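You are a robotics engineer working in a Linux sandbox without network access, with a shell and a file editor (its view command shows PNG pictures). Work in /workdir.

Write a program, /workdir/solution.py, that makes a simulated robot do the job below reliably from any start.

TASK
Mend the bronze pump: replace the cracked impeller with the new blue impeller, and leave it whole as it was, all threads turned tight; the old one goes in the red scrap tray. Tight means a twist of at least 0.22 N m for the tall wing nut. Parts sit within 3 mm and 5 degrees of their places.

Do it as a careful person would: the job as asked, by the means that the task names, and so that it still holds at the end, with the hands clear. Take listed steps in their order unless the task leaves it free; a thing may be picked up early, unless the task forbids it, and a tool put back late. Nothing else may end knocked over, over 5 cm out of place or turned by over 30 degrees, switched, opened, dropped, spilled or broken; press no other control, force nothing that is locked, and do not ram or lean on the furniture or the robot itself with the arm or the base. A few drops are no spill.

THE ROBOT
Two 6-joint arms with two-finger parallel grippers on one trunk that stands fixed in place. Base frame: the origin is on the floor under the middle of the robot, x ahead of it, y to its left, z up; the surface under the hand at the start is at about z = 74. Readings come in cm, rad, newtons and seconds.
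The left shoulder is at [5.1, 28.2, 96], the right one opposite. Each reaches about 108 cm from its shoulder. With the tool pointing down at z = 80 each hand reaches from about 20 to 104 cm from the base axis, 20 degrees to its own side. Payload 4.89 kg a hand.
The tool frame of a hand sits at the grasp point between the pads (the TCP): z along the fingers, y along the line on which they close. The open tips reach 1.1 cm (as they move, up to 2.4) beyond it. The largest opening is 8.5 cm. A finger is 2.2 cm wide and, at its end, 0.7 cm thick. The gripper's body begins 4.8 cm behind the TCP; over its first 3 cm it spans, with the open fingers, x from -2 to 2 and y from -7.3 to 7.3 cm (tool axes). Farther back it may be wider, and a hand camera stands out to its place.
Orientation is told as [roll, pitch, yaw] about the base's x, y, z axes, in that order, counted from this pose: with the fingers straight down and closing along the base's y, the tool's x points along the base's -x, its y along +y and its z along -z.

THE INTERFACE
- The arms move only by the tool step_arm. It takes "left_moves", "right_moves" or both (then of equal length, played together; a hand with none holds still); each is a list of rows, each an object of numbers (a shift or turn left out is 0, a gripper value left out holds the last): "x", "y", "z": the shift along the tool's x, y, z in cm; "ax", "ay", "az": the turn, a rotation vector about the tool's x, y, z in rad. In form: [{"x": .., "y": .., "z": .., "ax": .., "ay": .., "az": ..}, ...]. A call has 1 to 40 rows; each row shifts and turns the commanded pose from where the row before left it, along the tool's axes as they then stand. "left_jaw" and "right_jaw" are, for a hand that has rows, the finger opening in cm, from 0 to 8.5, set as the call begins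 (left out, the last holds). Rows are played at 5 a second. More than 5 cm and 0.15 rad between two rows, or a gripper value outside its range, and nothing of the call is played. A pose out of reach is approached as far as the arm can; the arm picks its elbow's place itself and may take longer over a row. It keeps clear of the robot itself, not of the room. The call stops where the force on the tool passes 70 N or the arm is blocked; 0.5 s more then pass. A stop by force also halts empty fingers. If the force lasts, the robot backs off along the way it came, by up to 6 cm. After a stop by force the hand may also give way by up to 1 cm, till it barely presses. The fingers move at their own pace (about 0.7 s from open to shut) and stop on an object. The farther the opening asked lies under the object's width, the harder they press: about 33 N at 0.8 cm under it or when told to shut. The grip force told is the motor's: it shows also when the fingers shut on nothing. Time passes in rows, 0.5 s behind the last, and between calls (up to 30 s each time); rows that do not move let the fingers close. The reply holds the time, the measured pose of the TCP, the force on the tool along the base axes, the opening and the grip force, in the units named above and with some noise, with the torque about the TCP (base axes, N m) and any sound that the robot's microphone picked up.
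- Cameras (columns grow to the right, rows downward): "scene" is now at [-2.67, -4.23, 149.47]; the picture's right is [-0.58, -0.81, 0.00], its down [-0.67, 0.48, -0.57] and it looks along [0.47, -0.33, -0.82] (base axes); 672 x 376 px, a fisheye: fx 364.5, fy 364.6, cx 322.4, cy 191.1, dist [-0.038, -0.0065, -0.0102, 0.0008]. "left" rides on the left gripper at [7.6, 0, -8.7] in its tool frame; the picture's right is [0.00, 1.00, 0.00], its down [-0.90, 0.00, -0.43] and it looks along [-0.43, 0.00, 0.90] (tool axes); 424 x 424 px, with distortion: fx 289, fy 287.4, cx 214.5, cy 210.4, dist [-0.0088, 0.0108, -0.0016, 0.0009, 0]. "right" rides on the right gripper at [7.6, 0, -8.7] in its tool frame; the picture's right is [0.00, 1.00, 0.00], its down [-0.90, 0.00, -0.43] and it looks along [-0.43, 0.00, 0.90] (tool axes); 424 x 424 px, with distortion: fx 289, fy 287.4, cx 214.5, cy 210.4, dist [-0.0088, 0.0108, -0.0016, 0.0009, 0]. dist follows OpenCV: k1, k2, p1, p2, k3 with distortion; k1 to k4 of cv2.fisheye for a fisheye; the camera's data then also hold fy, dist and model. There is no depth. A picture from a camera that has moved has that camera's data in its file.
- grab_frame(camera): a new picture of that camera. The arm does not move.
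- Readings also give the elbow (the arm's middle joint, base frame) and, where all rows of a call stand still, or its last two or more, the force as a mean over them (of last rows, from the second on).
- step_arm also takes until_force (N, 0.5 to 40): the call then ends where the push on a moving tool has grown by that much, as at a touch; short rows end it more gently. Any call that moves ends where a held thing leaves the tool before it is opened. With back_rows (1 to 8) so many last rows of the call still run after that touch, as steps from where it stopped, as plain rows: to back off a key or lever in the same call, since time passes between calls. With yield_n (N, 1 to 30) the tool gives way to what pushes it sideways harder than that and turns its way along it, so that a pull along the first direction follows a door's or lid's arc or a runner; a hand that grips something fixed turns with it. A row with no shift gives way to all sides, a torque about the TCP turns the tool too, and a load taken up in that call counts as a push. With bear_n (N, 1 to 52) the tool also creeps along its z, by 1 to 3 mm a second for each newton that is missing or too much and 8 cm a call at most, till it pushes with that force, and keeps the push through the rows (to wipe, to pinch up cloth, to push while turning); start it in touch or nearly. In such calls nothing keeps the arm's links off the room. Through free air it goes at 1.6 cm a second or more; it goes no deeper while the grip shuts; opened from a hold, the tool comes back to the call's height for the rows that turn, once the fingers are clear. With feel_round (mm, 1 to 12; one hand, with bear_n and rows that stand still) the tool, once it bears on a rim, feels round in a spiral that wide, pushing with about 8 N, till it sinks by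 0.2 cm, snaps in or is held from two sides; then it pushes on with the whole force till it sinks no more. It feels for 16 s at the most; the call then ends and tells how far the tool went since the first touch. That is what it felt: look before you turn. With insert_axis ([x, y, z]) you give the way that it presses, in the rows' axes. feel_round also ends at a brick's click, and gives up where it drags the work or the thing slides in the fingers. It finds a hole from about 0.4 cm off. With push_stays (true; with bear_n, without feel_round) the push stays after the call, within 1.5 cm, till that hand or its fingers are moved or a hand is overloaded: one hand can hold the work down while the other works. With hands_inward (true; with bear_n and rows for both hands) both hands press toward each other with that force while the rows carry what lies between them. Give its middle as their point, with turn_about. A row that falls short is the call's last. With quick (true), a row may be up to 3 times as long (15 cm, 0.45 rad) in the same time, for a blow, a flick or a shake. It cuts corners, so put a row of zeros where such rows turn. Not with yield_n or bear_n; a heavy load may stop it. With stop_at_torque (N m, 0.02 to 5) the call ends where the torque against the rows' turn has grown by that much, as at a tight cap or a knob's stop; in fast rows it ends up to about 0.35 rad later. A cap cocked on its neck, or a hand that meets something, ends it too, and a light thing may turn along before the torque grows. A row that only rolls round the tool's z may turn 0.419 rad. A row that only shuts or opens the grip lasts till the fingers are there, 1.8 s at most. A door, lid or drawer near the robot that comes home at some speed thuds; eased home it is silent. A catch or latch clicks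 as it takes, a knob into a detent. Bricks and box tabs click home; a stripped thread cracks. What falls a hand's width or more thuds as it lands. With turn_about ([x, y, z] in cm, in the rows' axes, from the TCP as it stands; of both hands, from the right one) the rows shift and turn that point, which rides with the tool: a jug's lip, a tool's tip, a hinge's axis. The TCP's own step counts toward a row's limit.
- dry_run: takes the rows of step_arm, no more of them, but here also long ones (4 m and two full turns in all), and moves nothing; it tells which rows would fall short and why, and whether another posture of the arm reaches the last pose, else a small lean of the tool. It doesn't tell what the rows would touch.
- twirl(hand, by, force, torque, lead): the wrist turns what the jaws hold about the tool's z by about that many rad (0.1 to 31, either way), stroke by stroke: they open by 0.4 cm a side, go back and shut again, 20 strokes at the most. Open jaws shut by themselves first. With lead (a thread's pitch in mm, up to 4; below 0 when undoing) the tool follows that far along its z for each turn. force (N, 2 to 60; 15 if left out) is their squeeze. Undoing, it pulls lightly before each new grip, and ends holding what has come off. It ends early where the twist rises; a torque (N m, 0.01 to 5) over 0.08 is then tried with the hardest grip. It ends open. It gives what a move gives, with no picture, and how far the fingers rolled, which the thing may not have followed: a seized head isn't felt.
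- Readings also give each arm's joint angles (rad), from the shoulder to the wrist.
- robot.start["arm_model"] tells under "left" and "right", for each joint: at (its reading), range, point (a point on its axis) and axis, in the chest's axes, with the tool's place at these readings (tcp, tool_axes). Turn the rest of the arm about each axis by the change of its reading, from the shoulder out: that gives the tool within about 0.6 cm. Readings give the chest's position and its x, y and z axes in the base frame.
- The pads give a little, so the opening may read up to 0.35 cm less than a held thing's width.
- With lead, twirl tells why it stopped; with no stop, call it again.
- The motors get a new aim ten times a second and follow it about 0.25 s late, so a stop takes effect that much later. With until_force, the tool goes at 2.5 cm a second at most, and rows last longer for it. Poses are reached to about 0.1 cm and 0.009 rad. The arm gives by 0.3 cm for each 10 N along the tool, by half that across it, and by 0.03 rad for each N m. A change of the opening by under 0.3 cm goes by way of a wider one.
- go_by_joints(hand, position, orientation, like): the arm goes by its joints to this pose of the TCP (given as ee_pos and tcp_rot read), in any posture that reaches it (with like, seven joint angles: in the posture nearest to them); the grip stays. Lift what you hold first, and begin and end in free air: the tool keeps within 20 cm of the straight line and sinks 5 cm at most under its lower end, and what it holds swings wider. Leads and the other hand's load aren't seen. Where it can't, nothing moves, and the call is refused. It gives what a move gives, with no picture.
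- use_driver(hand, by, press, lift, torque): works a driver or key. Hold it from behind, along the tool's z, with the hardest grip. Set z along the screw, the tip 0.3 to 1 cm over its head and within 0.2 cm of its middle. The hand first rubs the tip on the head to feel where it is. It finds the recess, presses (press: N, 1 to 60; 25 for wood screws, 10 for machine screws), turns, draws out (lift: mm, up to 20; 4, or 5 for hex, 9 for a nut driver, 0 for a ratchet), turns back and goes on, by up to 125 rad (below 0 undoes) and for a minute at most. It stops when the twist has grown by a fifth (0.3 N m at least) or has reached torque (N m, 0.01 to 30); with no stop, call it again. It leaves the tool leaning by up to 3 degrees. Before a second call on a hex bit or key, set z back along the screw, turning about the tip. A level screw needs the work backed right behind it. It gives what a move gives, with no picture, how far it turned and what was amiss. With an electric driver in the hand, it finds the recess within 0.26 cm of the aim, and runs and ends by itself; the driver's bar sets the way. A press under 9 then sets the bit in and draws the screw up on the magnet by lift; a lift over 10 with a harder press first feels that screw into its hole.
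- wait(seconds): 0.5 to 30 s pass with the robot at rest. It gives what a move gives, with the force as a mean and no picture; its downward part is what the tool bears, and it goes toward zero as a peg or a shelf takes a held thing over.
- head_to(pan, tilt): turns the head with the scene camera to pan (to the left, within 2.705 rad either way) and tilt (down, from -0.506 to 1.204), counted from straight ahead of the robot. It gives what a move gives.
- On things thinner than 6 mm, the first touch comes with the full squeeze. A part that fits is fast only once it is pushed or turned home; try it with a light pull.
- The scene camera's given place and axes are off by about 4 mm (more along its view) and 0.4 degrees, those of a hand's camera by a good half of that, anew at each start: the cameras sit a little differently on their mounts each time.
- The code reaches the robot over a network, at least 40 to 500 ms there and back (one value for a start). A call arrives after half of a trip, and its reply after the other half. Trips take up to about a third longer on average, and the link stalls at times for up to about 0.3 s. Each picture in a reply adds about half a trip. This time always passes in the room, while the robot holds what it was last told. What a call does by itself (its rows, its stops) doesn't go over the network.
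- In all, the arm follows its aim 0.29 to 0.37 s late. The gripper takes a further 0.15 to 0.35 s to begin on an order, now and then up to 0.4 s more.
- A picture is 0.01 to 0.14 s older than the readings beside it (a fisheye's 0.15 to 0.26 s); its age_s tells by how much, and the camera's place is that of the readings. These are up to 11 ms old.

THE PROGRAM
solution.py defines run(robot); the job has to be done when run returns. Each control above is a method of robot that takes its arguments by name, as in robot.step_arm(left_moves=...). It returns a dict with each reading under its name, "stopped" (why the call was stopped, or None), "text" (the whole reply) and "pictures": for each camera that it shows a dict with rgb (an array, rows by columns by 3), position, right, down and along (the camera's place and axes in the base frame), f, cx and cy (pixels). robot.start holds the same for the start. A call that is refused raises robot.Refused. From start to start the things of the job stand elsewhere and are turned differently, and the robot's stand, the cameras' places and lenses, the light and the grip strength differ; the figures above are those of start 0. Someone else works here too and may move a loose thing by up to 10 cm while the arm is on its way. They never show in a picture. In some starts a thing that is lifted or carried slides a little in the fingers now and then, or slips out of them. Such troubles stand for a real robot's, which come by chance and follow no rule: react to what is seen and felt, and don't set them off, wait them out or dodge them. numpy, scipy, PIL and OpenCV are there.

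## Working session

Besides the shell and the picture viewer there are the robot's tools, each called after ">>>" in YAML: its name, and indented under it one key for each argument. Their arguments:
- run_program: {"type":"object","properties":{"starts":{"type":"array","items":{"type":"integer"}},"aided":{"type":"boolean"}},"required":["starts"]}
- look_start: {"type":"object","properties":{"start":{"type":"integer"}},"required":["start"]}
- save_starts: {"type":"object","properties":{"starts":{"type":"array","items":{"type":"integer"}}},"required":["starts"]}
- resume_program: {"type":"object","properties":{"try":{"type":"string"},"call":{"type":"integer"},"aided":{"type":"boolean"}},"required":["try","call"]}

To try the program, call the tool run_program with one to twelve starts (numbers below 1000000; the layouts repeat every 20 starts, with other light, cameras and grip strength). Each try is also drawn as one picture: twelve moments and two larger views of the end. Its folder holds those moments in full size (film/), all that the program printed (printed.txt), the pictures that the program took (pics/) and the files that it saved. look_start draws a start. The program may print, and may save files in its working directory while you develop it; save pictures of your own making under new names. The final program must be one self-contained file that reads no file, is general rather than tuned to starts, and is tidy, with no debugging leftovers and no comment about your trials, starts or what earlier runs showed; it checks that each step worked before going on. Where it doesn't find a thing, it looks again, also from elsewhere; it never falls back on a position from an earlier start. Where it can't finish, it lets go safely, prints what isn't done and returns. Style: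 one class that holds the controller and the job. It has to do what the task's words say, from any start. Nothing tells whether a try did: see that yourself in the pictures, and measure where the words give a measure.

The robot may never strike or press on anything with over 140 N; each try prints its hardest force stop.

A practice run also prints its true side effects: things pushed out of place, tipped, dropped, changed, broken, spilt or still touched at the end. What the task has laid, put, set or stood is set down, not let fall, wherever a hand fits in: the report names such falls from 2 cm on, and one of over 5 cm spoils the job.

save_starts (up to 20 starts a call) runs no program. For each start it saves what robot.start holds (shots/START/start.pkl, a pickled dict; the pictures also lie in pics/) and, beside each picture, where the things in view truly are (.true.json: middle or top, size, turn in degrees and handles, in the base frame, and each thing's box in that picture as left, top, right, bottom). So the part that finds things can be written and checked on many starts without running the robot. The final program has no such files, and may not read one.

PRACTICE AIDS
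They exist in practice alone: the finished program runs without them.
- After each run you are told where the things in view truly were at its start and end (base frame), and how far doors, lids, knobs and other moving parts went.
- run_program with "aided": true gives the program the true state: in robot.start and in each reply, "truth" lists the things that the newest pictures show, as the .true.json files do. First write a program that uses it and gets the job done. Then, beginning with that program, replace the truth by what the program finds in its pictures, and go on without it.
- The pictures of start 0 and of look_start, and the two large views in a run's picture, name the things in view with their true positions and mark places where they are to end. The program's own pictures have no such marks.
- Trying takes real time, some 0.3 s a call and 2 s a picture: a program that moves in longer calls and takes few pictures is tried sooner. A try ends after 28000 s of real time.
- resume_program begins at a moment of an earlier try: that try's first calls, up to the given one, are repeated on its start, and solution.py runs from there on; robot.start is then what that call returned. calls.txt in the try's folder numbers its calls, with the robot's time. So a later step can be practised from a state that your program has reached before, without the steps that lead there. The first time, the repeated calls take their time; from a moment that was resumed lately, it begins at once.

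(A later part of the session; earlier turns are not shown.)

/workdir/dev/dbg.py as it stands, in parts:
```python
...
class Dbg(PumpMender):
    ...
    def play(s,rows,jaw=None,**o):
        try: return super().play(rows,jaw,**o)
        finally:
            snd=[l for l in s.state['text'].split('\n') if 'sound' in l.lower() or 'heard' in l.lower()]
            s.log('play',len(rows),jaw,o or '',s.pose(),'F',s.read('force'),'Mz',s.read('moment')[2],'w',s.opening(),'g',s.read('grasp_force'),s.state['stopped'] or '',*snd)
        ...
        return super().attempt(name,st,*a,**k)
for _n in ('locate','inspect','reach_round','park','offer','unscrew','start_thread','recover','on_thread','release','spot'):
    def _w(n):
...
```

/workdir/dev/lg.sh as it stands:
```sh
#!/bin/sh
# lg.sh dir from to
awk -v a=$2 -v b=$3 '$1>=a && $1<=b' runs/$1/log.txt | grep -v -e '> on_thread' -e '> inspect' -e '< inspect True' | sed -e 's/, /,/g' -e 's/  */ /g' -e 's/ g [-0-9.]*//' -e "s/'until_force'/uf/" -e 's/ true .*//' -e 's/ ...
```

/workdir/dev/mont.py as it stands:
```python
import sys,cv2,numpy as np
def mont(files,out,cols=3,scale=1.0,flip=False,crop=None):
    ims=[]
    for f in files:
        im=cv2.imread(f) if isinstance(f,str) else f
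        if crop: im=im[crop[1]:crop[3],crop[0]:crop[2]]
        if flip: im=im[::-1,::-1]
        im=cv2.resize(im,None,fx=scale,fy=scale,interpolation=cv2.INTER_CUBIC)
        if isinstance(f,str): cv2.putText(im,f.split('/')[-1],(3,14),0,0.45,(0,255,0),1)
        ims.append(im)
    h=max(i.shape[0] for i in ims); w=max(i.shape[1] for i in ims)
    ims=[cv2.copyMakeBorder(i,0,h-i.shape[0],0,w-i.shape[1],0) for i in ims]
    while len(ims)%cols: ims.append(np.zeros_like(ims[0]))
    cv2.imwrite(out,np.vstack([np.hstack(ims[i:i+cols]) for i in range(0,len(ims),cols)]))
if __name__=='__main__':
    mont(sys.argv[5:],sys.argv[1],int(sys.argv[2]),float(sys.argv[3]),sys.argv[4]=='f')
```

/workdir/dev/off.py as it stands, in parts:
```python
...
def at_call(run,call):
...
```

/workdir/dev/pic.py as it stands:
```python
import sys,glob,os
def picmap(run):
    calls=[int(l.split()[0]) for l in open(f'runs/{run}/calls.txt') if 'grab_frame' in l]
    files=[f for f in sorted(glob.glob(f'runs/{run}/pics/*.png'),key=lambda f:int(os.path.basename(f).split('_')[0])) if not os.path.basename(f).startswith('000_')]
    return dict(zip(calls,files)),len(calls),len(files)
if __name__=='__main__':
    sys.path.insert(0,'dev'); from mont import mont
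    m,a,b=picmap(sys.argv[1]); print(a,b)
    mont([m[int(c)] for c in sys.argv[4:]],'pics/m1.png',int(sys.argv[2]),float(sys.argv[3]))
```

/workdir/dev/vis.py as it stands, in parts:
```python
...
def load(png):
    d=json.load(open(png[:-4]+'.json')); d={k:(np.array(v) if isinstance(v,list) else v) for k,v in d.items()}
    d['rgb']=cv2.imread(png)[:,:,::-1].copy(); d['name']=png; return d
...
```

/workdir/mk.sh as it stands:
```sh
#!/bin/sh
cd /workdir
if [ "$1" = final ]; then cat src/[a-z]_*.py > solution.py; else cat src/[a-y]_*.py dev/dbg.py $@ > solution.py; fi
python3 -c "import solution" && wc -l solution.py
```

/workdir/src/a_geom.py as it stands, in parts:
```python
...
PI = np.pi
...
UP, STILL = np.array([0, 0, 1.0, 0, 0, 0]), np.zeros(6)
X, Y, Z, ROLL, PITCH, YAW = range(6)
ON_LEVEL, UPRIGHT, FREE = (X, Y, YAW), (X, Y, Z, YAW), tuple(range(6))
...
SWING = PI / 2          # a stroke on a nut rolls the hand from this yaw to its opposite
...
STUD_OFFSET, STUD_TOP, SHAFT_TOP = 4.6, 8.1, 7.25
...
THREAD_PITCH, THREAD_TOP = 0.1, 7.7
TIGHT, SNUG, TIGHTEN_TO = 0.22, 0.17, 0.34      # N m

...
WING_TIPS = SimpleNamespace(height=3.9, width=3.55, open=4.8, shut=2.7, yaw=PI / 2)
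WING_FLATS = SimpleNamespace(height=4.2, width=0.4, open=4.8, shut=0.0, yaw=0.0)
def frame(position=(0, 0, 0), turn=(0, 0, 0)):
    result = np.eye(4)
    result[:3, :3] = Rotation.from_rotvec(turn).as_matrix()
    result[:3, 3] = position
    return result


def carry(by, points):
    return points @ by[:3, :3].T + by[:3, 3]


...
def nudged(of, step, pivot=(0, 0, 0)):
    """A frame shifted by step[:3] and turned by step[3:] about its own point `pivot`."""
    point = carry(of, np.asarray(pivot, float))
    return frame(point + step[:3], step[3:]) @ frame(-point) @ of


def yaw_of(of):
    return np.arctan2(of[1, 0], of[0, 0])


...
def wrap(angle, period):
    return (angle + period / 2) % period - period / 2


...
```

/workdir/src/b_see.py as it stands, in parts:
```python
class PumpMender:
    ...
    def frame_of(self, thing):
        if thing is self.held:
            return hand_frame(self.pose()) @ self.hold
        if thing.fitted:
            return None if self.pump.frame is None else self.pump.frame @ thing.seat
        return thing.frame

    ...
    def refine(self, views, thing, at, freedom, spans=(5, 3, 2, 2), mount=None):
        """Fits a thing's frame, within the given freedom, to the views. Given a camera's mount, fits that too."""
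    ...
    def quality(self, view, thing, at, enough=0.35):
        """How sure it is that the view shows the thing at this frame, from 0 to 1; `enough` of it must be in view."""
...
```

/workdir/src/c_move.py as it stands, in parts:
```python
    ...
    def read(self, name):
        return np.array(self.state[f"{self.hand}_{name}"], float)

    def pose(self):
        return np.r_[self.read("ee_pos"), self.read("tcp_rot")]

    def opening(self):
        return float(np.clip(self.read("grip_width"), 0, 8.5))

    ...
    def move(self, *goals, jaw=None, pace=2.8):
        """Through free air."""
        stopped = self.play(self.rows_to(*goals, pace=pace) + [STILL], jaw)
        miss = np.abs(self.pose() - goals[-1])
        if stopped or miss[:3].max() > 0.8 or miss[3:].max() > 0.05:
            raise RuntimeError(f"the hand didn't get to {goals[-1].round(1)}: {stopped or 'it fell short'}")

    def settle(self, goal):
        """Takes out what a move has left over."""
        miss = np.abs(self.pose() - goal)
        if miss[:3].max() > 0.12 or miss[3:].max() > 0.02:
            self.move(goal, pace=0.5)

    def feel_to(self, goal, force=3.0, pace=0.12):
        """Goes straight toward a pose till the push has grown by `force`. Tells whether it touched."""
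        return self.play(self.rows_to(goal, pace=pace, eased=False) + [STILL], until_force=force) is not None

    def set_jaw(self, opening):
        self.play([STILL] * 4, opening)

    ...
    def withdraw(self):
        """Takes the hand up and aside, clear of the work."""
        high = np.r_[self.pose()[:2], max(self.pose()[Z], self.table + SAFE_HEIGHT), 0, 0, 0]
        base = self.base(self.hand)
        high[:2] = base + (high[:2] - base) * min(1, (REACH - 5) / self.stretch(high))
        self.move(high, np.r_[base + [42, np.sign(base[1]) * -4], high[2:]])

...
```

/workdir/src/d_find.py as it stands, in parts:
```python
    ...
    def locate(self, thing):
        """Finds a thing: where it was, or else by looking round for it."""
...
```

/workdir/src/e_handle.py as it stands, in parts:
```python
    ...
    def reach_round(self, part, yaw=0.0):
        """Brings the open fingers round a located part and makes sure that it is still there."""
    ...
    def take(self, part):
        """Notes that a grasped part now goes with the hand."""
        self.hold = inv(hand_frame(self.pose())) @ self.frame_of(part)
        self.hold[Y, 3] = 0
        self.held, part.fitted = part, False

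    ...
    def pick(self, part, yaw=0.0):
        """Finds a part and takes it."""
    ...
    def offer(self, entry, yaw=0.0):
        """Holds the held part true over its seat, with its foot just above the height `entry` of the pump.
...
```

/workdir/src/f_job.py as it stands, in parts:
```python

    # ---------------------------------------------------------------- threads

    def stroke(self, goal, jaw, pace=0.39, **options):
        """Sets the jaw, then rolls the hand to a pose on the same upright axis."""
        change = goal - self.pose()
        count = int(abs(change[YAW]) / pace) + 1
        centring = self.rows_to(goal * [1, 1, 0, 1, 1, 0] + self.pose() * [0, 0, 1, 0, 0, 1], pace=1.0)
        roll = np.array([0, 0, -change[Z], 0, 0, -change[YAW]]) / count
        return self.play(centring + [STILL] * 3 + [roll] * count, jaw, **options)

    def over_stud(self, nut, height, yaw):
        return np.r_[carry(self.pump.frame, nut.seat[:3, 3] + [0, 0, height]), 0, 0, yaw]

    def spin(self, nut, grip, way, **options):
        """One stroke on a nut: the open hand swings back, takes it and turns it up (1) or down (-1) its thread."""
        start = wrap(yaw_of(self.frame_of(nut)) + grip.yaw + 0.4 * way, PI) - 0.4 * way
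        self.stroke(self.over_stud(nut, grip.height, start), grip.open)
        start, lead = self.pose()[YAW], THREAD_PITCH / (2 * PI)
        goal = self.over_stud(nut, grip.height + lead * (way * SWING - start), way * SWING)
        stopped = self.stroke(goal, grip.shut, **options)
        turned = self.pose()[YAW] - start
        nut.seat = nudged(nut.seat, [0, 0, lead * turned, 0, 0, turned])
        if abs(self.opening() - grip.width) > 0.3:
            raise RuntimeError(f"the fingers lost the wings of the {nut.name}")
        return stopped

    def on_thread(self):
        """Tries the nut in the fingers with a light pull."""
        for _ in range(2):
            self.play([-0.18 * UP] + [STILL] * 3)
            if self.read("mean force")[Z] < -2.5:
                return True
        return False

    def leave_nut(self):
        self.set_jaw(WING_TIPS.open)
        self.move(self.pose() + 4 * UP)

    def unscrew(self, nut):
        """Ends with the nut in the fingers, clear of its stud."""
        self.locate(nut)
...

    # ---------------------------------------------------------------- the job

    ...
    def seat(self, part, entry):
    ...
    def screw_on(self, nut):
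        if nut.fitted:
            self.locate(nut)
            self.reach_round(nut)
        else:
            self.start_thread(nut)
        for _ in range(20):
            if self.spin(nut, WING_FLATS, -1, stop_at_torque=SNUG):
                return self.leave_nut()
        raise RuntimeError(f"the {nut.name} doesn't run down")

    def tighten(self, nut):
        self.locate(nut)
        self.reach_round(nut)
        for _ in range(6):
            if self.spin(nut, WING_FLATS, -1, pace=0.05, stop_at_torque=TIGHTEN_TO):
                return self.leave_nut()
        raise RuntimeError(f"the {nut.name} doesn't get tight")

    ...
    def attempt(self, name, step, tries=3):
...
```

```bash
cd /workdir && python3 - <<'E'
f='src/f_job.py'
s=open(f).read()
j=s.index('    # ---------------------------------------------------------------- the job')
s='''
    # ---------------------------------------------------------------- threads

    def roll(self, yaw, jaw, rise=0.0, pace=0.39, **options):
        """Sets the jaw, then rolls the hand to a yaw while it rises by so much."""
        turn = yaw - self.pose()[YAW]
        count = int(abs(turn) / pace) + 1
        return self.play([STILL] * 4 + [np.array([0, 0, -rise, 0, 0, -turn]) / count] * count, jaw, **options)

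    def over_stud(self, nut, height, yaw):
        return np.r_[carry(self.pump.frame, nut.seat[:3, 3] + [0, 0, height]), 0, 0, yaw]

    def spin(self, nut, grip, way, **options):
        """One stroke on a nut: the open hand swings back, takes it and turns it up (1) or down (-1) its thread."""
        start = wrap(yaw_of(self.frame_of(nut)) + grip.yaw + 0.4 * way, PI) - 0.4 * way
        self.roll(start, grip.open)
        self.settle(self.over_stud(nut, grip.height, start))
        start, lead = self.pose()[YAW], THREAD_PITCH / (2 * PI)
        stopped = self.roll(way * SWING, grip.shut, lead * (way * SWING - start), **options)
        pried = np.arcsin(np.clip((self.opening() - grip.width) / 2.4, 0, 1)) if grip is WING_FLATS else 0
        turned = self.pose()[YAW] - start - way * pried
        nut.seat = nudged(nut.seat, [0, 0, lead * turned, 0, 0, turned])
        if not stopped and abs(self.opening() - grip.width) > 0.3:
            raise RuntimeError(f"the fingers lost the wings of the {nut.name}")
        return stopped

    def lift_off(self, nut):
        """Pulls lightly on the nut in the fingers. Tells whether it came off its stud."""
        foot = self.pose()[Z] - nut.grip.height - self.table
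        self.play([-0.1 * UP] * int((STUD_TOP + 0.6 - foot) / 0.1) + [STILL], until_force=5)
        return self.pose()[Z] - nut.grip.height - self.table > STUD_TOP + 0.3

    def leave_nut(self):
        self.set_jaw(WING_TIPS.open)
        self.move(self.pose() + 4 * UP)

    def unscrew(self, nut):
        """Ends with the nut in the fingers, clear of its stud."""
        self.locate(nut)
        self.reach_round(nut)
        for _ in range(20):
            near_top = nut.seat[Z, 3] > THREAD_TOP - 2 * THREAD_PITCH
            if self.spin(nut, WING_TIPS if near_top else WING_FLATS, 1, stop_at_torque=0.9):
                raise RuntimeError(f"the {nut.name} doesn't turn")
            if near_top:
                self.take(nut)
                self.hold[:3, 3] = 0, 0, nut.grip.height
                if self.lift_off(nut):
                    return
                self.held, nut.fitted = None, True
        raise RuntimeError(f"the {nut.name} doesn't come off")

    def start_thread(self, nut):
        """Sets a nut on its stud and turns it till the thread holds it."""
        self.pick(nut)
        stud = nut.seat[:2, 3].copy()
        for _ in range(3):
            nut.seat = frame((*stud, THREAD_TOP), (0, 0, SWING + nut.grip.yaw - yaw_of(self.pump.frame)))
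            entered = self.offer(STUD_TOP, SWING)
            if not self.feel_to(entered - 0.5 * UP):
                raise RuntimeError(f"the {nut.name} missed its stud")
            self.roll(-SWING, None, pace=0.25, bear_n=4)
            self.play([-0.12 * UP])
            if not self.lift_off(nut):
                turned = yaw_of(self.frame_of(nut)) - yaw_of(self.pump.frame)
                nut.seat = frame((*stud, THREAD_TOP - THREAD_PITCH / 2), (0, 0, turned))
                self.held, nut.fitted = None, True
                return
        raise RuntimeError(f"the {nut.name} doesn't take the thread")

'''+s[j:]
s=s.replace("if self.spin(nut, WING_FLATS, -1, stop_at_torque=SNUG):","if self.spin(nut, WING_FLATS, -1, pace=0.25, stop_at_torque=SNUG):")
s=s.replace("pace=0.05, stop_at_torque=TIGHTEN_TO","pace=0.1, stop_at_torque=TIGHTEN_TO")
open(f,'w').write(s)
g='src/a_geom.py'; s=open(g).read(); s=s.replace("0.22, 0.17, 0.34","0.22, 0.12, 0.28"); open(g,'w').write(s)
g='dev/dbg.py'; s=open(g).read(); s=s.replace("'on_thread',","'lift_off',"); open(g,'w').write(s)
E
cat > dev/x1.py <<'E'
def job(d):
    for nut in d.nuts: nut.frame[2,3]=d.table
    for nut in d.nuts:
        d.attempt('screw',partial(d.screw_on,nut),tries=1)
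    for nut in d.nuts:
        d.attempt('tighten',partial(d.tighten,nut),tries=1)
    d.attempt('off',partial(d.take_off,d.nuts[0]),tries=1)
    d.withdraw()
E
sed -i "s/-e '> on_thread'/-e '> lift_off' -e '> locate' -e '> reach_round'/; s/-e 's\/ None\/\/'/-e 's\/ None\/\/' -e 's\/stopped in row\/SR\/' -e 's\/ ([a-z]* hand): \/ \/' -e 's\/; the commanded.*\/\/' -e \"s\/'stop_at_torque'\/tq\/\" -e 's\/the force on the tool changed by as much as was asked\/touch\/'/" dev/lg.sh; cat dev/lg.sh
./mk.sh dev/_res.py dev/x1.py
```

```text
#!/bin/sh
# lg.sh dir from to
awk -v a=$2 -v b=$3 '$1>=a && $1<=b' runs/$1/log.txt | grep -v -e '> lift_off' -e '> locate' -e '> reach_round' -e '> inspect' -e '< inspect True' | sed -e 's/, /,/g' -e 's/  */ /g' -e 's/ g [-0-9.]*//' -e "s/'until_force'/uf/" -e 's/ true .*//' -e 's/ None//' -e 's/stopped in row/SR/' -e 's/ ([a-z]* hand): / /' -e 's/; the commanded.*//' -e "s/'stop_at_torque'/tq/" -e 's/the force on the tool changed by as much as was asked/touch/' | cut -c1-${4:-190}
1095 solution.py
```

>>> resume_program:
  try: "013_start0"
  call: 221
  aided: true

```text
start 0: the program ran to its end; ended at 1125 s after 160 calls; force stops 0; side effects: none; picture: runs/015_start0/film.png
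truly, at the start (base frame, cm): blue impeller middle [57.2, -11.4, 75.8], turned 144.0 degrees; brass cover middle [61.7, 4.0, 81.5], turned -90.0 degrees; tall wing nut middle [61.7, 8.6, 82.5], turned -90.0 degrees; tall wing nut middle [61.7, -0.6, 82.5], turned -90.0 degrees; red scrap tray top [62.7, -23.5, 74.4], turned -90.0 degrees; blue towel middle [62.7, -42.8, 75.5], its own corners [[64.5, -36.0, 74.2], [67.7, -43.8, 74.1], [61.1, -51.6, 74.1], [50.4, -45.2, 74.1]], 27% lying open; leaflet middle [83.6, 9.0, 87.3], turned -92.0 degrees; bronze pump body middle [61.7, 4.0, 78.0], turned -90.0 degrees; red scrap tray middle [62.7, -23.5, 75.6], turned -90.0 degrees; red wiper middle [69.0, -65.8, 75.5], its own corners [[63.2, -56.5, 74.1], [63.8, -65.7, 74.1], [75.8, -70.0, 74.1], [70.8, -59.1, 74.3]], 27% lying open
truly, at the end (base frame, cm): brass cover middle [61.7, 4.2, 81.5], turned -90.0 degrees; tall wing nut middle [55.3, 17.2, 75.4], turned -89.0 degrees; cracked impeller middle [62.5, -23.4, 76.2], turned -85.0 degrees; red scrap tray top [62.7, -23.5, 74.4], turned -90.0 degrees; blue towel middle [62.7, -42.8, 75.5], its own corners [[64.5, -36.0, 74.2], [67.7, -43.8, 74.1], [61.1, -51.6, 74.1], [50.4, -45.2, 74.1]], 27% lying open; red scrap tray middle [62.7, -23.5, 75.6], turned -90.0 degrees
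t 1124.7 calls 381
```

```bash
cd /workdir && dev/lg.sh 015_start0 228 400 170 | grep -v -e 'play 1[0-9] 4.8' -e 'play [5-9] 4.8' -e 'play 2 \[' -e 'q pump' | sed 's/wing nut//'
```

```text
 228 580.2 play 4 2.7 [61.44,17.21,77.9,-0.005,-0.005,-0.026] F [0.1,1.1,-0.8] Mz -0.01 w 3.58 
 228 580.2 > offer 
 229 586.0 play 23 [61.78,8.58,86.78,-0.009,-0.007,1.56] F [-0.1,-0.1,-0.1] Mz 0.01 w 3.58 
 230 586.0 q first  0.31 [61.815,8.616,82.897] pic 230 err [0.01,0.01,0.05] yaw -0.2 tilt 0.3/1
 230 586.0 q first  0.56 [61.786,8.906,82.677] pic 230 err [-0.04,0.3,-0.17] yaw -0.6 tilt 1.1/1
 230 586.0 hold shift [-0.288,0.035,0.222] deg [0.859,-0.229,0.403]
 232 588.5 q first  0.54 [61.635,8.821,82.907] pic 232 err [-0.05,0.32,-0.14] yaw -0.6 tilt 0.5/1
 232 588.5 q first  0.58 [61.642,8.924,82.792] pic 232 err [-0.05,0.38,-0.26] yaw -0.7 tilt 1.9/1
 232 588.5 hold shift [-0.103,-0.008,0.115] deg [0.035,-1.711,0.036]
 233 592.9 play 16 {uf: 3.0} [61.85,8.39,85.99,0.011,0.002,1.56] F [0.3,-0.3,0.6] Mz -0.01 w 3.58 SR 13 touch
 234 597.5 play 17 {'bear_n': 4} [61.82,8.41,85.98,-0.009,0.002,-1.565] F [-0.3,1.2,2.7] Mz 0.0 w 3.58 
 235 598.9 play 1 [61.82,8.41,85.99,-0.009,0.002,-1.567] F [0.6,0.8,1.0] Mz 0.05 w 3.58 
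 236 601.4 play 7 {uf: 5} [61.82,8.4,86.53,-0.009,0.002,-1.567] F [-0.8,0.2,-0.3] Mz 0.0 w 3.58 
 236 601.4 < lift_off True
 236 601.4 > offer 
 237 610.2 play 38 [61.87,8.36,87.01,0.005,0.002,1.567] F [0.4,0.1,0.0] Mz -0.01 w 3.58 
 238 610.2 q first  0.51 [61.816,8.65,82.904] pic 238 err [0.01,0.25,-0.15] yaw -0.2 tilt 0.3/0
 238 610.2 q first  0.58 [61.787,8.765,82.762] pic 238 err [-0.01,0.33,-0.29] yaw -0.4 tilt 1.6/0
 238 610.2 hold shift [-0.116,0.029,0.142] deg [-0.569,-1.762,0.139]
 239 614.6 play 16 {uf: 3.0} [61.74,8.44,86.06,0.012,-0.003,1.567] F [-0.5,-1.1,1.1] Mz 0.0 w 3.58 SR 12 touch
 240 619.1 play 17 {'bear_n': 4} [61.72,8.63,85.61,-0.009,0.007,-1.565] F [-0.7,3.1,2.2] Mz 0.02 w 3.58 
 241 620.5 play 1 [61.73,8.63,85.61,-0.01,0.006,-1.569] F [-0.2,4.5,1.1] Mz 0.04 w 3.58 
 242 622.5 play 11 {uf: 5} [61.73,8.63,85.61,-0.01,0.006,-1.571] F [-0.1,3.8,0.4] Mz 0.01 w 3.58 SR 5 touch
 242 622.5 < lift_off False
 245 631.9 play 11 0.0 {tq: 0.12} [61.75,8.7,85.83,-0.007,0.002,-1.572] F [-1.6,-2.9,-1.0] Mz 0.03 w 0.42 
 247 641.9 play 17 0.0 {tq: 0.12} [61.73,8.59,85.81,-0.002,-0.002,-1.571] F [-0.4,-4.7,-0.3] Mz 0.04 w 0.4 
 250 653.0 play 17 0.0 {tq: 0.12} [61.74,8.6,85.69,0.0,-0.005,-1.569] F [0.2,-3.9,0.0] Mz 0.06 w 0.39 
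 252 663.1 play 17 0.0 {tq: 0.12} [61.72,8.57,85.73,0.0,-0.003,-1.573] F [0.9,-3.8,0.2] Mz 0.03 w 0.39 
 254 673.3 play 17 0.0 {tq: 0.12} [61.73,8.61,85.67,-0.002,-0.003,-1.572] F [0.8,-4.2,0.1] Mz 0.05 w 0.39 
 256 683.4 play 17 0.0 {tq: 0.12} [61.71,8.62,85.66,0.002,-0.005,-1.575] F [0.1,-4.1,0.1] Mz 0.0 w 0.41 
 258 693.3 play 17 0.0 {tq: 0.12} [61.69,8.65,85.64,0.0,-0.005,-1.574] F [-2.5,-2.1,-1.0] Mz 0.03 w 0.39 
 261 704.5 play 17 0.0 {tq: 0.12} [61.71,8.59,85.51,0.002,-0.004,-1.576] F [-0.4,-4.5,1.4] Mz 0.04 w 0.4 
 263 714.4 play 17 0.0 {tq: 0.12} [61.71,8.64,85.46,-0.004,-0.004,-1.574] F [1.3,-3.6,-0.6] Mz -0.01 w 0.39 
 265 724.3 play 17 0.0 {tq: 0.12} [61.7,8.61,85.49,-0.002,-0.004,-1.573] F [-1.3,-3.8,0.3] Mz 0.0 w 0.39 
 268 736.4 play 17 0.0 {tq: 0.12} [61.72,8.68,85.38,-0.003,-0.004,-1.569] F [-3.7,-2.9,0.7] Mz 0.05 w 0.4 
 270 746.7 play 17 0.0 {tq: 0.12} [61.72,8.64,85.34,-0.003,-0.004,-1.431] F [-0.9,0.0,-0.2] Mz -0.15 w 0.41 SR 17 the torque grew by the amount asked
 271 749.2 play 4 4.8 [61.72,8.65,85.34,-0.004,-0.003,-1.419] F [-0.1,-0.3,0.1] Mz 0.03 w 4.89 
 272 751.0 play 3 [61.69,8.55,89.36,-0.004,-0.003,-1.419] F [-0.1,0.1,0.6] Mz -0.01 w 4.89 
 272 751.0 ===== screw
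 272 751.0 > start_thread second 
 273 756.3 play 20 4.8 [50.43,-0.81,82.95,-0.002,-0.002,0.0] F [-0.1,-0.5,0.0] Mz 0.0 w 4.89 
 274 756.3 q second  0.37 [50.43,-0.741,74.017] pic 274 err [0.03,0.06,0.07] yaw 0.5 tilt 0.0/0
 275 759.1 play 3 4.8 [50.47,-0.69,80.9,0.003,0.005,-0.008] F [-0.5,-0.8,0.1] Mz -0.02 w 4.89 
 276 762.0 play 9 {uf: 4} [50.45,-0.83,77.96,-0.002,-0.002,-0.009] F [0.0,0.3,-0.7] Mz -0.02 w 4.89 
 277 762.0 q second  0.46 [50.492,-0.755,74.017] pic 277 err [0.09,0.05,0.07] yaw 0.3 tilt 0.0/0
 278 766.1 play 4 2.7 [50.45,-0.83,77.96,-0.002,-0.002,-0.009] F [-0.2,-0.1,0.3] Mz 0.03 w 3.56 
 278 766.1 > offer 
 279 772.0 play 23 [61.63,-0.37,86.88,-0.011,-0.005,1.575] F [-0.4,0.9,-0.4] Mz 0.02 w 3.56 
 280 772.0 q second  0.54 [61.673,-0.317,82.937] pic 280 err [-0.04,0.08,0.09] yaw 0.1 tilt 0.5/0
 280 772.0 q second  0.58 [61.597,-0.326,82.991] pic 280 err [-0.07,0.08,0.14] yaw 1.2 tilt 1.2/0
 280 772.0 hold shift [0.008,0.075,-0.055] deg [-1.644,0.561,-1.163]
 281 776.6 play 16 {uf: 3.0} [61.71,-0.46,85.67,0.002,-0.002,1.583] F [0.3,0.5,-0.2] Mz -0.02 w 3.56 SR 13 touch
 282 781.1 play 17 {'bear_n': 4} [61.7,-0.56,85.6,0.002,0.0,-1.567] F [-1.6,-4.5,1.7] Mz 0.01 w 3.56 
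 283 782.5 play 1 [61.7,-0.56,85.6,0.0,-0.002,-1.569] F [-0.4,-3.7,0.9] Mz 0.02 w 3.56 
 284 784.4 play 11 {uf: 5} [61.71,-0.56,85.6,0.0,-0.002,-1.571] F [-2.0,-3.0,0.1] Mz -0.02 w 3.56 SR 5 touch
 284 784.4 < lift_off False
 287 794.1 play 11 0.0 {tq: 0.12} [61.72,-0.56,85.83,-0.009,-0.004,-1.565] F [-1.9,-6.1,0.8] Mz 0.04 w 0.39 
 289 804.4 play 17 0.0 {tq: 0.12} [61.71,-0.69,85.82,-0.007,-0.007,-1.576] F [-1.1,-10.2,1.1] Mz 0.03 w 0.38 
 291 814.6 play 17 0.0 {tq: 0.12} [61.75,-0.63,85.79,-0.005,-0.005,-1.574] F [-2.8,-7.9,-0.2] Mz 0.04 w 0.41 
 293 824.7 play 17 0.0 {tq: 0.12} [61.72,-0.67,85.74,-0.007,-0.005,-1.578] F [-2.9,-9.6,0.7] Mz 0.07 w 0.39 
 296 836.4 play 17 0.0 {tq: 0.12} [61.71,-0.66,85.64,-0.004,-0.007,-1.572] F [0.2,-7.4,-0.9] Mz 0.05 w 0.4 
 298 846.5 play 17 0.0 {tq: 0.12} [61.72,-0.64,85.64,-0.002,-0.005,-1.575] F [-0.2,-7.3,0.5] Mz 0.04 w 0.4 
 301 858.4 play 17 0.0 {tq: 0.12} [61.71,-0.62,85.45,0.002,-0.007,-1.573] F [-3.8,-8.6,1.0] Mz 0.02 w 0.41 
 303 868.6 play 17 0.0 {tq: 0.12} [61.72,-0.6,85.44,-0.002,-0.005,-1.574] F [-1.9,-7.5,0.8] Mz 0.05 w 0.38 
 305 878.9 play 17 0.0 {tq: 0.12} [61.73,-0.63,85.45,-0.005,-0.009,-1.568] F [-4.3,-9.1,0.5] Mz 0.01 w 0.37 
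 307 889.0 play 17 0.0 {tq: 0.12} [61.71,-0.64,85.47,-0.004,-0.009,-1.576] F [-1.7,-9.7,-0.4] Mz 0.01 w 0.39 
 309 899.3 play 17 0.0 {tq: 0.12} [61.7,-0.63,85.45,0.001,-0.007,-1.576] F [-3.3,-8.4,0.7] Mz 0.04 w 0.4 
 312 909.8 play 17 0.0 {tq: 0.12} [61.84,-0.5,85.3,-0.001,-0.002,-0.134] F [0.5,-0.4,0.7] Mz -0.13 w 0.41 SR 13 the torque grew by the amount asked
 313 912.3 play 4 4.8 [61.83,-0.5,85.3,-0.001,-0.002,-0.117] F [-0.6,-0.8,-0.1] Mz -0.01 w 4.83 
 314 914.1 play 3 [61.74,-0.45,89.31,-0.001,-0.002,-0.117] F [0.4,0.4,0.6] Mz -0.02 w 4.83 
 314 914.1 ===== tighten
 316 916.4 q first  0.6 [61.695,8.817,81.094] pic 316 err [-0.0,0.12,0.04] yaw 0.2 tilt 0.0/0
 317 919.6 play 4 4.8 [61.64,8.83,87.92,0.002,0.004,0.145] F [0.1,-0.2,-0.1] Mz -0.03 w 4.83 
 318 922.5 play 9 {uf: 4} [61.77,8.83,84.99,-0.003,-0.002,0.145] F [-0.3,-0.3,-0.3] Mz 0.03 w 4.83 
 319 922.5 q first  0.63 [61.754,8.81,81.094] pic 319 err [0.05,0.11,0.04] yaw 0.2 tilt 0.0/0
 322 931.5 play 37 0.0 {tq: 0.28} [61.71,8.81,85.23,-0.002,-0.002,1.51] F [-0.8,0.3,1.2] Mz -0.26 w 0.44 SR 7 the torque grew by the amount asked
 323 934.1 play 4 4.8 [61.71,8.8,85.22,-0.001,-0.002,1.517] F [0.1,-0.4,0.3] Mz -0.01 w 4.83 
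 324 935.9 play 3 [61.68,8.79,89.26,-0.001,-0.002,1.517] F [-0.3,-0.7,0.0] Mz 0.0 w 4.83 
 324 935.9 ===== tighten
 326 940.9 q second  0.59 [61.675,-0.413,81.115] pic 326 err [-0.03,0.09,0.06] yaw 0.6 tilt 0.0/0
 328 950.0 play 9 {uf: 4} [61.69,-0.36,85.03,0.001,0.002,1.459] F [0.7,0.6,0.2] Mz 0.03 w 4.83 
 329 950.0 q second  0.64 [61.666,-0.349,81.115] pic 329 err [-0.03,0.15,0.06] yaw 0.0 tilt 0.0/0
 332 958.8 play 19 0.0 {tq: 0.28} [61.66,-0.44,85.3,-0.004,0.0,-0.341] F [-0.2,-0.3,-1.6] Mz -0.25 w 0.43 SR 7 the torque grew by the amount asked
 333 961.4 play 4 4.8 [61.66,-0.44,85.3,-0.003,0.0,-0.326] F [-0.4,0.2,-0.1] Mz 0.0 w 4.84 
 334 963.1 play 3 [61.66,-0.44,89.27,-0.003,0.0,-0.326] F [0.8,0.7,0.2] Mz -0.01 w 4.84 
 334 963.1 ===== off
 334 963.1 > unscrew first 
 336 965.5 q first  0.63 [61.727,8.791,81.091] pic 336 err [0.03,0.09,0.04] yaw 0.4 tilt 0.0/0
 337 968.5 play 3 4.8 [61.74,8.81,87.94,0.001,0.003,-0.063] F [0.4,-0.2,-0.4] Mz -0.03 w 4.84 
 338 971.4 play 9 {uf: 4} [61.74,8.75,84.97,0.001,0.003,-0.063] F [0.3,-0.2,0.4] Mz 0.03 w 4.84 
 339 971.4 q first  0.59 [61.723,8.777,81.091] pic 339 err [0.02,0.08,0.04] yaw 0.0 tilt 0.0/0
 342 981.4 play 13 0.0 {tq: 0.9} [61.7,8.68,85.33,-0.001,0.0,1.572] F [0.5,-3.2,-0.8] Mz -0.07 w 0.39 
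 344 990.6 play 13 0.0 {tq: 0.9} [61.7,8.66,85.41,0.002,-0.002,1.576] F [-1.6,-2.2,0.3] Mz -0.02 w 0.41 
 346 999.3 play 13 0.0 {tq: 0.9} [61.72,8.6,85.55,0.0,0.004,1.573] F [-2.0,-6.8,-0.2] Mz -0.03 w 0.4 
 348 1008.6 play 13 0.0 {tq: 0.9} [61.71,8.67,85.61,-0.002,0.0,1.573] F [0.6,-3.7,-0.4] Mz -0.03 w 0.38 
 351 1019.1 play 13 0.0 {tq: 0.9} [61.69,8.65,85.51,0.002,0.005,1.576] F [-3.4,-5.6,0.6] Mz -0.04 w 0.39 
 353 1028.3 play 13 0.0 {tq: 0.9} [61.7,8.65,85.61,0.0,0.0,1.569] F [-1.8,-2.2,0.2] Mz 0.0 w 0.39 
 355 1037.2 play 13 0.0 {tq: 0.9} [61.73,8.67,85.72,0.0,0.004,1.57] F [-3.5,-5.3,1.0] Mz -0.04 w 0.41 
 357 1046.5 play 13 0.0 {tq: 0.9} [61.72,8.66,85.83,0.002,0.0,1.571] F [-2.0,-2.2,-0.2] Mz -0.05 w 0.44 
 360 1057.3 play 13 0.0 {tq: 0.9} [61.7,8.67,85.8,0.002,0.002,1.571] F [-5.0,-4.3,0.5] Mz -0.01 w 0.38 
 363 1066.6 play 9 2.7 {tq: 0.9} [61.74,8.79,85.51,0.0,-0.003,1.572] F [-3.4,0.9,3.0] Mz -0.01 w 3.55 
 364 1068.6 play 12 {uf: 5} [61.69,8.78,85.51,0.0,-0.004,1.576] F [-0.7,0.2,-0.5] Mz -0.05 w 3.55 SR 5 touch
 364 1068.6 < lift_off False
 366 1076.9 play 13 2.7 {tq: 0.9} [61.71,8.69,85.59,0.0,0.004,1.574] F [-1.9,-1.6,0.1] Mz -0.02 w 3.59 
 367 1078.8 play 11 {uf: 5} [61.71,8.69,85.59,0.0,0.006,1.576] F [-0.2,0.1,-0.5] Mz -0.04 w 3.59 SR 5 touch
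 367 1078.8 < lift_off False
 369 1087.4 play 13 2.7 {tq: 0.9} [61.72,8.71,85.7,0.002,0.002,1.573] F [-2.3,-2.5,0.1] Mz -0.03 w 3.56 
 370 1089.2 play 10 {uf: 5} [61.72,8.71,85.7,0.002,0.002,1.573] F [-1.0,-0.9,0.0] Mz 0.06 w 3.56 SR 4 touch
 370 1089.2 < lift_off False
 372 1097.7 play 13 2.7 {tq: 0.9} [61.75,8.71,85.77,0.004,0.002,1.569] F [-3.3,-2.6,0.0] Mz 0.05 w 3.58 
 373 1100.6 play 9 {uf: 5} [61.84,8.73,86.55,0.002,0.0,1.569] F [-0.8,0.6,-0.9] Mz -0.01 w 3.58 
 373 1100.6 < lift_off True
 373 1100.6 > park
 374 1106.5 play 23 [55.67,17.19,79.4,0.003,0.0,0.002] F [0.0,-0.1,0.2] Mz 0.01 w 3.58 
 375 1106.5 q first  0.28 [55.67,17.202,75.5] pic 375 err [-0.03,0.0,0.05] yaw -0.8 tilt 0.1/0
 375 1106.5 q first  0.42 [56.039,17.283,75.239] pic 375 err [0.27,0.08,-0.21] yaw -0.9 tilt 2.5/0
 375 1106.5 hold shift [-0.369,0.08,0.261] deg [-0.155,-2.419,0.081]
 377 1110.8 play 3 {uf: 4} [55.42,17.18,78.89,0.002,0.047,0.002] F [-0.2,0.2,-0.5] Mz -0.01 w 3.58 
 378 1113.6 play 12 {uf: 3.0} [55.41,17.21,78.05,0.002,0.046,0.002] F [0.1,0.5,0.9] Mz -0.06 w 3.58 SR 9 touch
 378 1113.6 > release 
 379 1116.0 play 4 4.8 [55.4,17.21,78.05,0.002,0.047,0.002] F [-0.1,0.0,-0.2] Mz 0.01 w 4.84 
 380 1117.8 play 3 [55.41,17.2,82.02,0.002,0.045,0.002] F [-0.7,0.3,0.2] Mz 0.0 w 4.84 
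 381 1124.7 play 29 [47.83,-38.04,103.95,0.002,-0.001,0.0] F [0.0,-0.2,-0.4] Mz 0.0 w 4.84 
```

```bash
cd /workdir && cat > dev/t5.py <<'E'
exec(open('dev/off.py').read())
for run in ('013_start0','013_start1','013_start4'):
    pm=picmap(run)[0]; calls=sorted(pm)[1:9]
    print(run,calls)
    snap=pickle.load(open(f'runs/{run}/snap.pkl','rb')); k=sorted(snap)[1]
    vs=[at_call(run,c)[1] for c in calls]; m,_=at_call(run,k+2 if k+2 in pm else calls[-2])
    print([round(norm(v.told[:3,3]-m.pump.frame[:3,3]-[0,0,5]),1) for v in vs])
    for name,idx in (('5',[1,2,3,4,5]),('+far',[0,1,2,3,4,5]),('+near',[1,2,3,4,5,6,7]),('all',range(8))):
        mount=m.mounts[m.hand].copy(); views=[vs[i] for i in idx]
        for v in views: v.frame=v.told@mount
        at=m.refine(views,m.pump,m.pump.frame,UPRIGHT,(3,2,2,2,2),mount)
        # where the point 4 cm under the TCP is seen to be, against the told mount
        N=frame((7.6,0,-8.7)); N[:3,:3]=np.column_stack([[0,1,0],[-0.9005,0,-0.4347],[-0.4347,0,0.9005]])
        p=carry(inv(N),np.array([0,0,3.0]))
        print('  ',name,at[:3,3].round(3),'mount',mount[:3,3].round(3),np.degrees(Rotation.from_matrix(mount[:3,:3]).as_rotvec()).round(2),'near shift',(carry(mount,p)-p).round(3),[round(m.quality(v,m.pump,at),2) for v in views])
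E
python3 dev/t5.py; python3 - <<'E'
import json
for s in (0,1,4):
    for t in json.load(open(f'/workdir/shots/{s}/pics/000_scene.true.json')):
        if 'pump' in t['name'] or 'nut' in t['name'] or 'cover' in t['name']: print(s,{k:t[k] for k in t if k in('name','centre','foot_top_z','yaw')})
E
```

```text
013_start0 [5, 7, 9, 11, 13, 15, 17, 21]
[np.float64(39.0), np.float64(26.7), np.float64(21.9), np.float64(21.0), np.float64(22.0), np.float64(20.0), np.float64(21.7), np.float64(17.2)]
   5 [61.687  4.083 74.016] mount [ 0.099 -0.024 -0.177] [ 0.06 -0.22 -0.3 ] near shift [ 0.055 -0.039 -0.175] [np.float64(0.81), np.float64(0.79), np.float64(0.81), np.float64(0.74), np.float64(0.85)]
   +far [61.687  4.084 74.014] mount [ 0.108 -0.067 -0.168] [-0.06 -0.24 -0.25] near shift [ 0.057 -0.053 -0.17 ] [np.float64(0.77), np.float64(0.81), np.float64(0.79), np.float64(0.81), np.float64(0.75), np.float64(0.86)]
   +near [61.685  4.076 74.019] mount [ 0.123 -0.049 -0.145] [-0.01 -0.27 -0.34] near shift [ 0.068 -0.046 -0.145] [np.float64(0.81), np.float64(0.79), np.float64(0.81), np.float64(0.75), np.float64(0.85), np.float64(0.84), np.float64(0.84)]
   all [61.685  4.076 74.022] mount [ 0.123 -0.06  -0.148] [-0.05 -0.27 -0.33] near shift [ 0.067 -0.048 -0.15 ] [np.float64(0.77), np.float64(0.81), np.float64(0.79), np.float64(0.81), np.float64(0.75), np.float64(0.85), np.float64(0.84), np.float64(0.84)]
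013_start1 [5, 7, 9, 11, 13, 15, 17, 22]
[np.float64(38.5), np.float64(26.7), np.float64(21.8), np.float64(21.0), np.float64(22.0), np.float64(19.9), np.float64(21.7), np.float64(17.2)]
   5 [61.709 13.954 74.05 ] mount [-0.159 -0.123  0.046] [0.09 0.01 0.13] near shift [-0.162 -0.144  0.048] [np.float64(0.81), np.float64(0.82), np.float64(0.82), np.float64(0.76), np.float64(0.88)]
   +far [61.709 13.956 74.047] mount [-0.138 -0.148  0.048] [ 0.02 -0.05  0.17] near shift [-0.156 -0.153  0.048] [np.float64(0.81), np.float64(0.81), np.float64(0.82), np.float64(0.82), np.float64(0.76), np.float64(0.88)]
   +near [61.707 13.954 74.037] mount [-0.131 -0.169  0.076] [-0.01 -0.06  0.26] near shift [-0.154 -0.167  0.076] [np.float64(0.81), np.float64(0.82), np.float64(0.81), np.float64(0.76), np.float64(0.88), np.float64(0.83), np.float64(0.87)]
   all [61.707 13.955 74.038] mount [-0.127 -0.17   0.074] [-0.01 -0.07  0.26] near shift [-0.153 -0.167  0.073] [np.float64(0.81), np.float64(0.81), np.float64(0.82), np.float64(0.82), np.float64(0.76), np.float64(0.88), np.float64(0.82), np.float64(0.86)]
013_start4 [5, 7, 9, 11, 13, 15, 17, 22]
[np.float64(38.9), np.float64(26.5), np.float64(22.1), np.float64(21.0), np.float64(22.1), np.float64(19.9), np.float64(21.7), np.float64(17.2)]
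   5 [66.621  9.034 74.028] mount [-0.167  0.15   0.212] [0.09 0.17 0.  ] near shift [-0.127  0.127  0.214] [np.float64(0.78), np.float64(0.8), np.float64(0.81), np.float64(0.76), np.float64(0.86)]
   +far [66.622  9.034 74.023] mount [-0.145  0.106  0.222] [-0.02  0.11  0.06] near shift [-0.12   0.112  0.221] [np.float64(0.81), np.float64(0.77), np.float64(0.81), np.float64(0.81), np.float64(0.77), np.float64(0.86)]
   +near [66.623  9.031 74.021] mount [-0.171  0.109  0.237] [-0.01  0.18  0.03] near shift [-0.129  0.111  0.236] [np.float64(0.78), np.float64(0.81), np.float64(0.81), np.float64(0.77), np.float64(0.86), np.float64(0.82), np.float64(0.85)]
   all [66.623  9.032 74.023] mount [-0.154  0.102  0.237] [-0.04  0.13  0.05] near shift [-0.124  0.111  0.236] [np.float64(0.81), np.float64(0.78), np.float64(0.82), np.float64(0.81), np.float64(0.77), np.float64(0.86), np.float64(0.82), np.float64(0.85)]Traceback (most recent call last):
  File "<stdin>", line 4, in <module>
TypeError: string indices must be integers, not 'str'
```

```bash
cd /workdir && dev/lg.sh 013_start0 192 221 170 | grep -v -e 'play 2 \[' ; echo; dev/lg.sh 013_start1 192 221 170 | grep -e 'hold' -e 'uf' -e bear -e ' q new' -e ' q cover'
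```

```text
 194 511.6 play 4 0.5 [57.18,-11.29,78.96,-0.005,-0.005,-0.092] F [-0.8,-0.1,0.3] Mz 0.02 w 2.19 
 194 511.6 > offer 
 195 515.3 play 12 [61.73,4.19,87.08,0.002,-0.007,0.009] F [-0.2,-0.6,0.1] Mz -0.03 w 2.19 
 196 515.3 q new impeller 0.71 [61.788,4.2,82.137] pic 196 err [-0.02,-0.01,0.04] yaw -0.9 tilt 0.4/0
 196 515.3 q new impeller 0.76 [61.684,4.25,82.302] pic 196 err [-0.1,0.05,0.2] yaw -0.5 tilt 0.4/0
 196 515.3 hold shift [0.103,0.051,-0.166] deg [0.264,0.5,-0.384]
 196 515.3 q pump 0.8 [61.718,4.137,74.017] pic 196 err [0.02,0.04,0.07] yaw 0.1 tilt 0.0/0
 199 519.4 q new impeller 0.73 [61.688,4.187,82.041] pic 199 err [-0.01,0.09,0.24] yaw -1.0 tilt 0.2/0
 199 519.4 q new impeller 0.76 [61.661,4.216,81.999] pic 199 err [-0.03,0.12,0.2] yaw -1.0 tilt 0.3/0
 199 519.4 hold shift [0.027,0.029,0.042] deg [0.001,0.268,0.023]
 199 519.4 q pump 0.8 [61.696,4.138,74.017] pic 199 err [-0.0,0.04,0.07] yaw 0.0 tilt 0.0/0
 202 525.8 play 22 {uf: 5} [61.71,4.01,85.95,0.003,-0.017,-0.002] F [-0.4,0.7,-0.1] Mz 0.0 w 2.19 SR 7 touch
 203 529.4 play 12 {'bear_n': 12} [61.76,4.06,83.07,0.0,-0.017,0.0] F [-6.1,-1.6,12.2] Mz 0.09 w 2.19 
 203 529.4 > release
 204 532.2 play 4 3.6 [61.75,4.05,83.07,0.0,-0.017,-0.003] F [-0.7,1.2,-0.2] Mz 0.0 w 3.57 
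 205 533.9 play 3 [61.75,4.04,86.5,0.0,-0.017,-0.003] F [-0.2,-0.2,0.6] Mz 0.01 w 3.57 
 205 533.9 ===== put the cover back
 206 536.9 play 9 4.6 [46.39,10.11,82.42,-0.002,-0.004,-0.004] F [-0.3,0.0,-0.2] Mz 0.0 w 4.56 
 207 536.9 q cover 0.89 [46.641,10.239,74.027] pic 207 err [-0.06,0.04,0.03] yaw 0.1 tilt 0.0/0
 207 536.9 > grasp cover 
 208 539.5 play 3 4.6 [46.6,10.27,80.01,0.004,0.004,0.005] F [-0.2,-0.6,-0.4] Mz 0.0 w 4.56 
 211 545.7 play 9 {uf: 4} [46.56,10.21,77.05,-0.003,0.0,-0.004] F [0.4,1.0,-0.4] Mz 0.04 w 4.56 
 212 545.7 q cover 0.84 [46.661,10.241,74.027] pic 212 err [-0.04,0.04,0.03] yaw 0.0 tilt 0.0/0
 215 552.1 play 4 1.8 [46.7,10.19,77.13,0.004,-0.003,0.005] F [-0.6,-1.1,-0.6] Mz -0.01 w 3.29 
 215 552.1 > offer 
 216 555.5 play 11 [61.78,4.15,86.03,0.004,-0.003,0.005] F [-0.2,0.2,-2.5] Mz 0.02 w 3.29 
 217 555.5 q cover 0.75 [61.741,4.162,82.927] pic 217 err [0.04,-0.04,0.03] yaw 0.0 tilt 0.0/0
 217 555.5 q cover 0.76 [61.753,4.257,82.956] pic 217 err [0.06,0.06,0.06] yaw -0.1 tilt 0.3/0
 217 555.5 hold shift [-0.013,0.094,-0.029] deg [0.252,0.207,0.18]
 217 555.5 q pump 0.85 [61.721,4.14,74.017] pic 217 err [0.02,0.04,0.07] yaw 0.1 tilt 0.0/0
 218 558.7 play 15 {uf: 5} [61.77,4.16,85.14,0.004,-0.003,0.005] F [0.1,0.5,-2.6] Mz 0.04 w 3.29 SR 7 touch
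 219 562.2 play 12 {'bear_n': 12} [61.84,4.12,83.57,0.0,-0.007,0.009] F [0.1,-2.7,3.0] Mz 0.12 w 3.29 
 219 562.2 > release
 220 565.0 play 4 4.6 [61.83,4.12,83.57,-0.002,-0.007,0.009] F [0.1,0.0,0.1] Mz -0.02 w 4.64 
 221 566.7 play 3 [61.81,4.12,87.04,0.004,0.0,0.0] F [0.8,-0.4,-0.2] Mz 0.01 w 4.64 
 221 566.7 ===== screw on the first wing nut
 221 566.7 > start_thread first wing nut

 196 425.8 q new impeller 0.75 [61.765,13.94,82.15] pic 196 err [0.07,0.04,0.05] yaw -1.0 tilt 0.0/0
 196 425.8 q new impeller 0.8 [61.65,13.904,82.201] pic 196 err [-0.04,0.0,0.1] yaw -0.8 tilt 0.4/0
 196 425.8 hold shift [0.115,-0.035,-0.052] deg [-0.057,0.399,-0.196]
 199 430.5 play 23 {uf: 5} [61.73,13.85,86.1,0.004,-0.012,0.004] F [1.3,0.2,0.1] Mz -0.02 w 2.24 SR 8 touch
 200 433.6 play 12 {'bear_n': 12} [61.78,13.93,83.63,0.001,-0.009,0.011] F [1.8,3.3,2.6] Mz -0.02 w 2.24 
 201 436.7 play 12 {'bear_n': 12} [61.79,13.91,83.19,0.005,-0.01,0.017] F [1.2,2.9,11.5] Mz 0.06 w 2.24 
 205 443.0 q cover 0.89 [46.7,13.908,74.06] pic 205 err [-0.0,-0.09,0.06] yaw -0.3 tilt 0.0/0
 209 449.3 play 9 {uf: 4} [46.78,13.84,77.1,0.002,0.004,0.0] F [-0.1,-0.3,-0.5] Mz -0.01 w 4.55 
 210 449.3 q cover 0.87 [46.735,13.917,74.06] pic 210 err [0.03,-0.08,0.06] yaw -0.3 tilt 0.0/0
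 215 456.7 q cover 0.83 [61.596,14.004,82.93] pic 215 err [-0.0,0.0,0.03] yaw 0.2 tilt 0.2/0
 215 456.7 q cover 0.83 [61.599,13.987,82.919] pic 215 err [0.0,-0.01,0.02] yaw 0.1 tilt 0.2/0
 215 456.7 hold shift [-0.003,-0.017,0.011] deg [0.066,-0.008,0.051]
 218 462.5 play 15 {uf: 5} [61.74,13.91,84.05,-0.005,-0.007,0.007] F [-0.6,-0.3,-2.1] Mz 0.0 w 3.29 SR 13 touch
 219 465.6 play 12 {'bear_n': 12} [61.8,13.9,83.46,0.0,-0.015,0.013] F [0.6,2.7,7.0] Mz 0.19 w 3.29 
```

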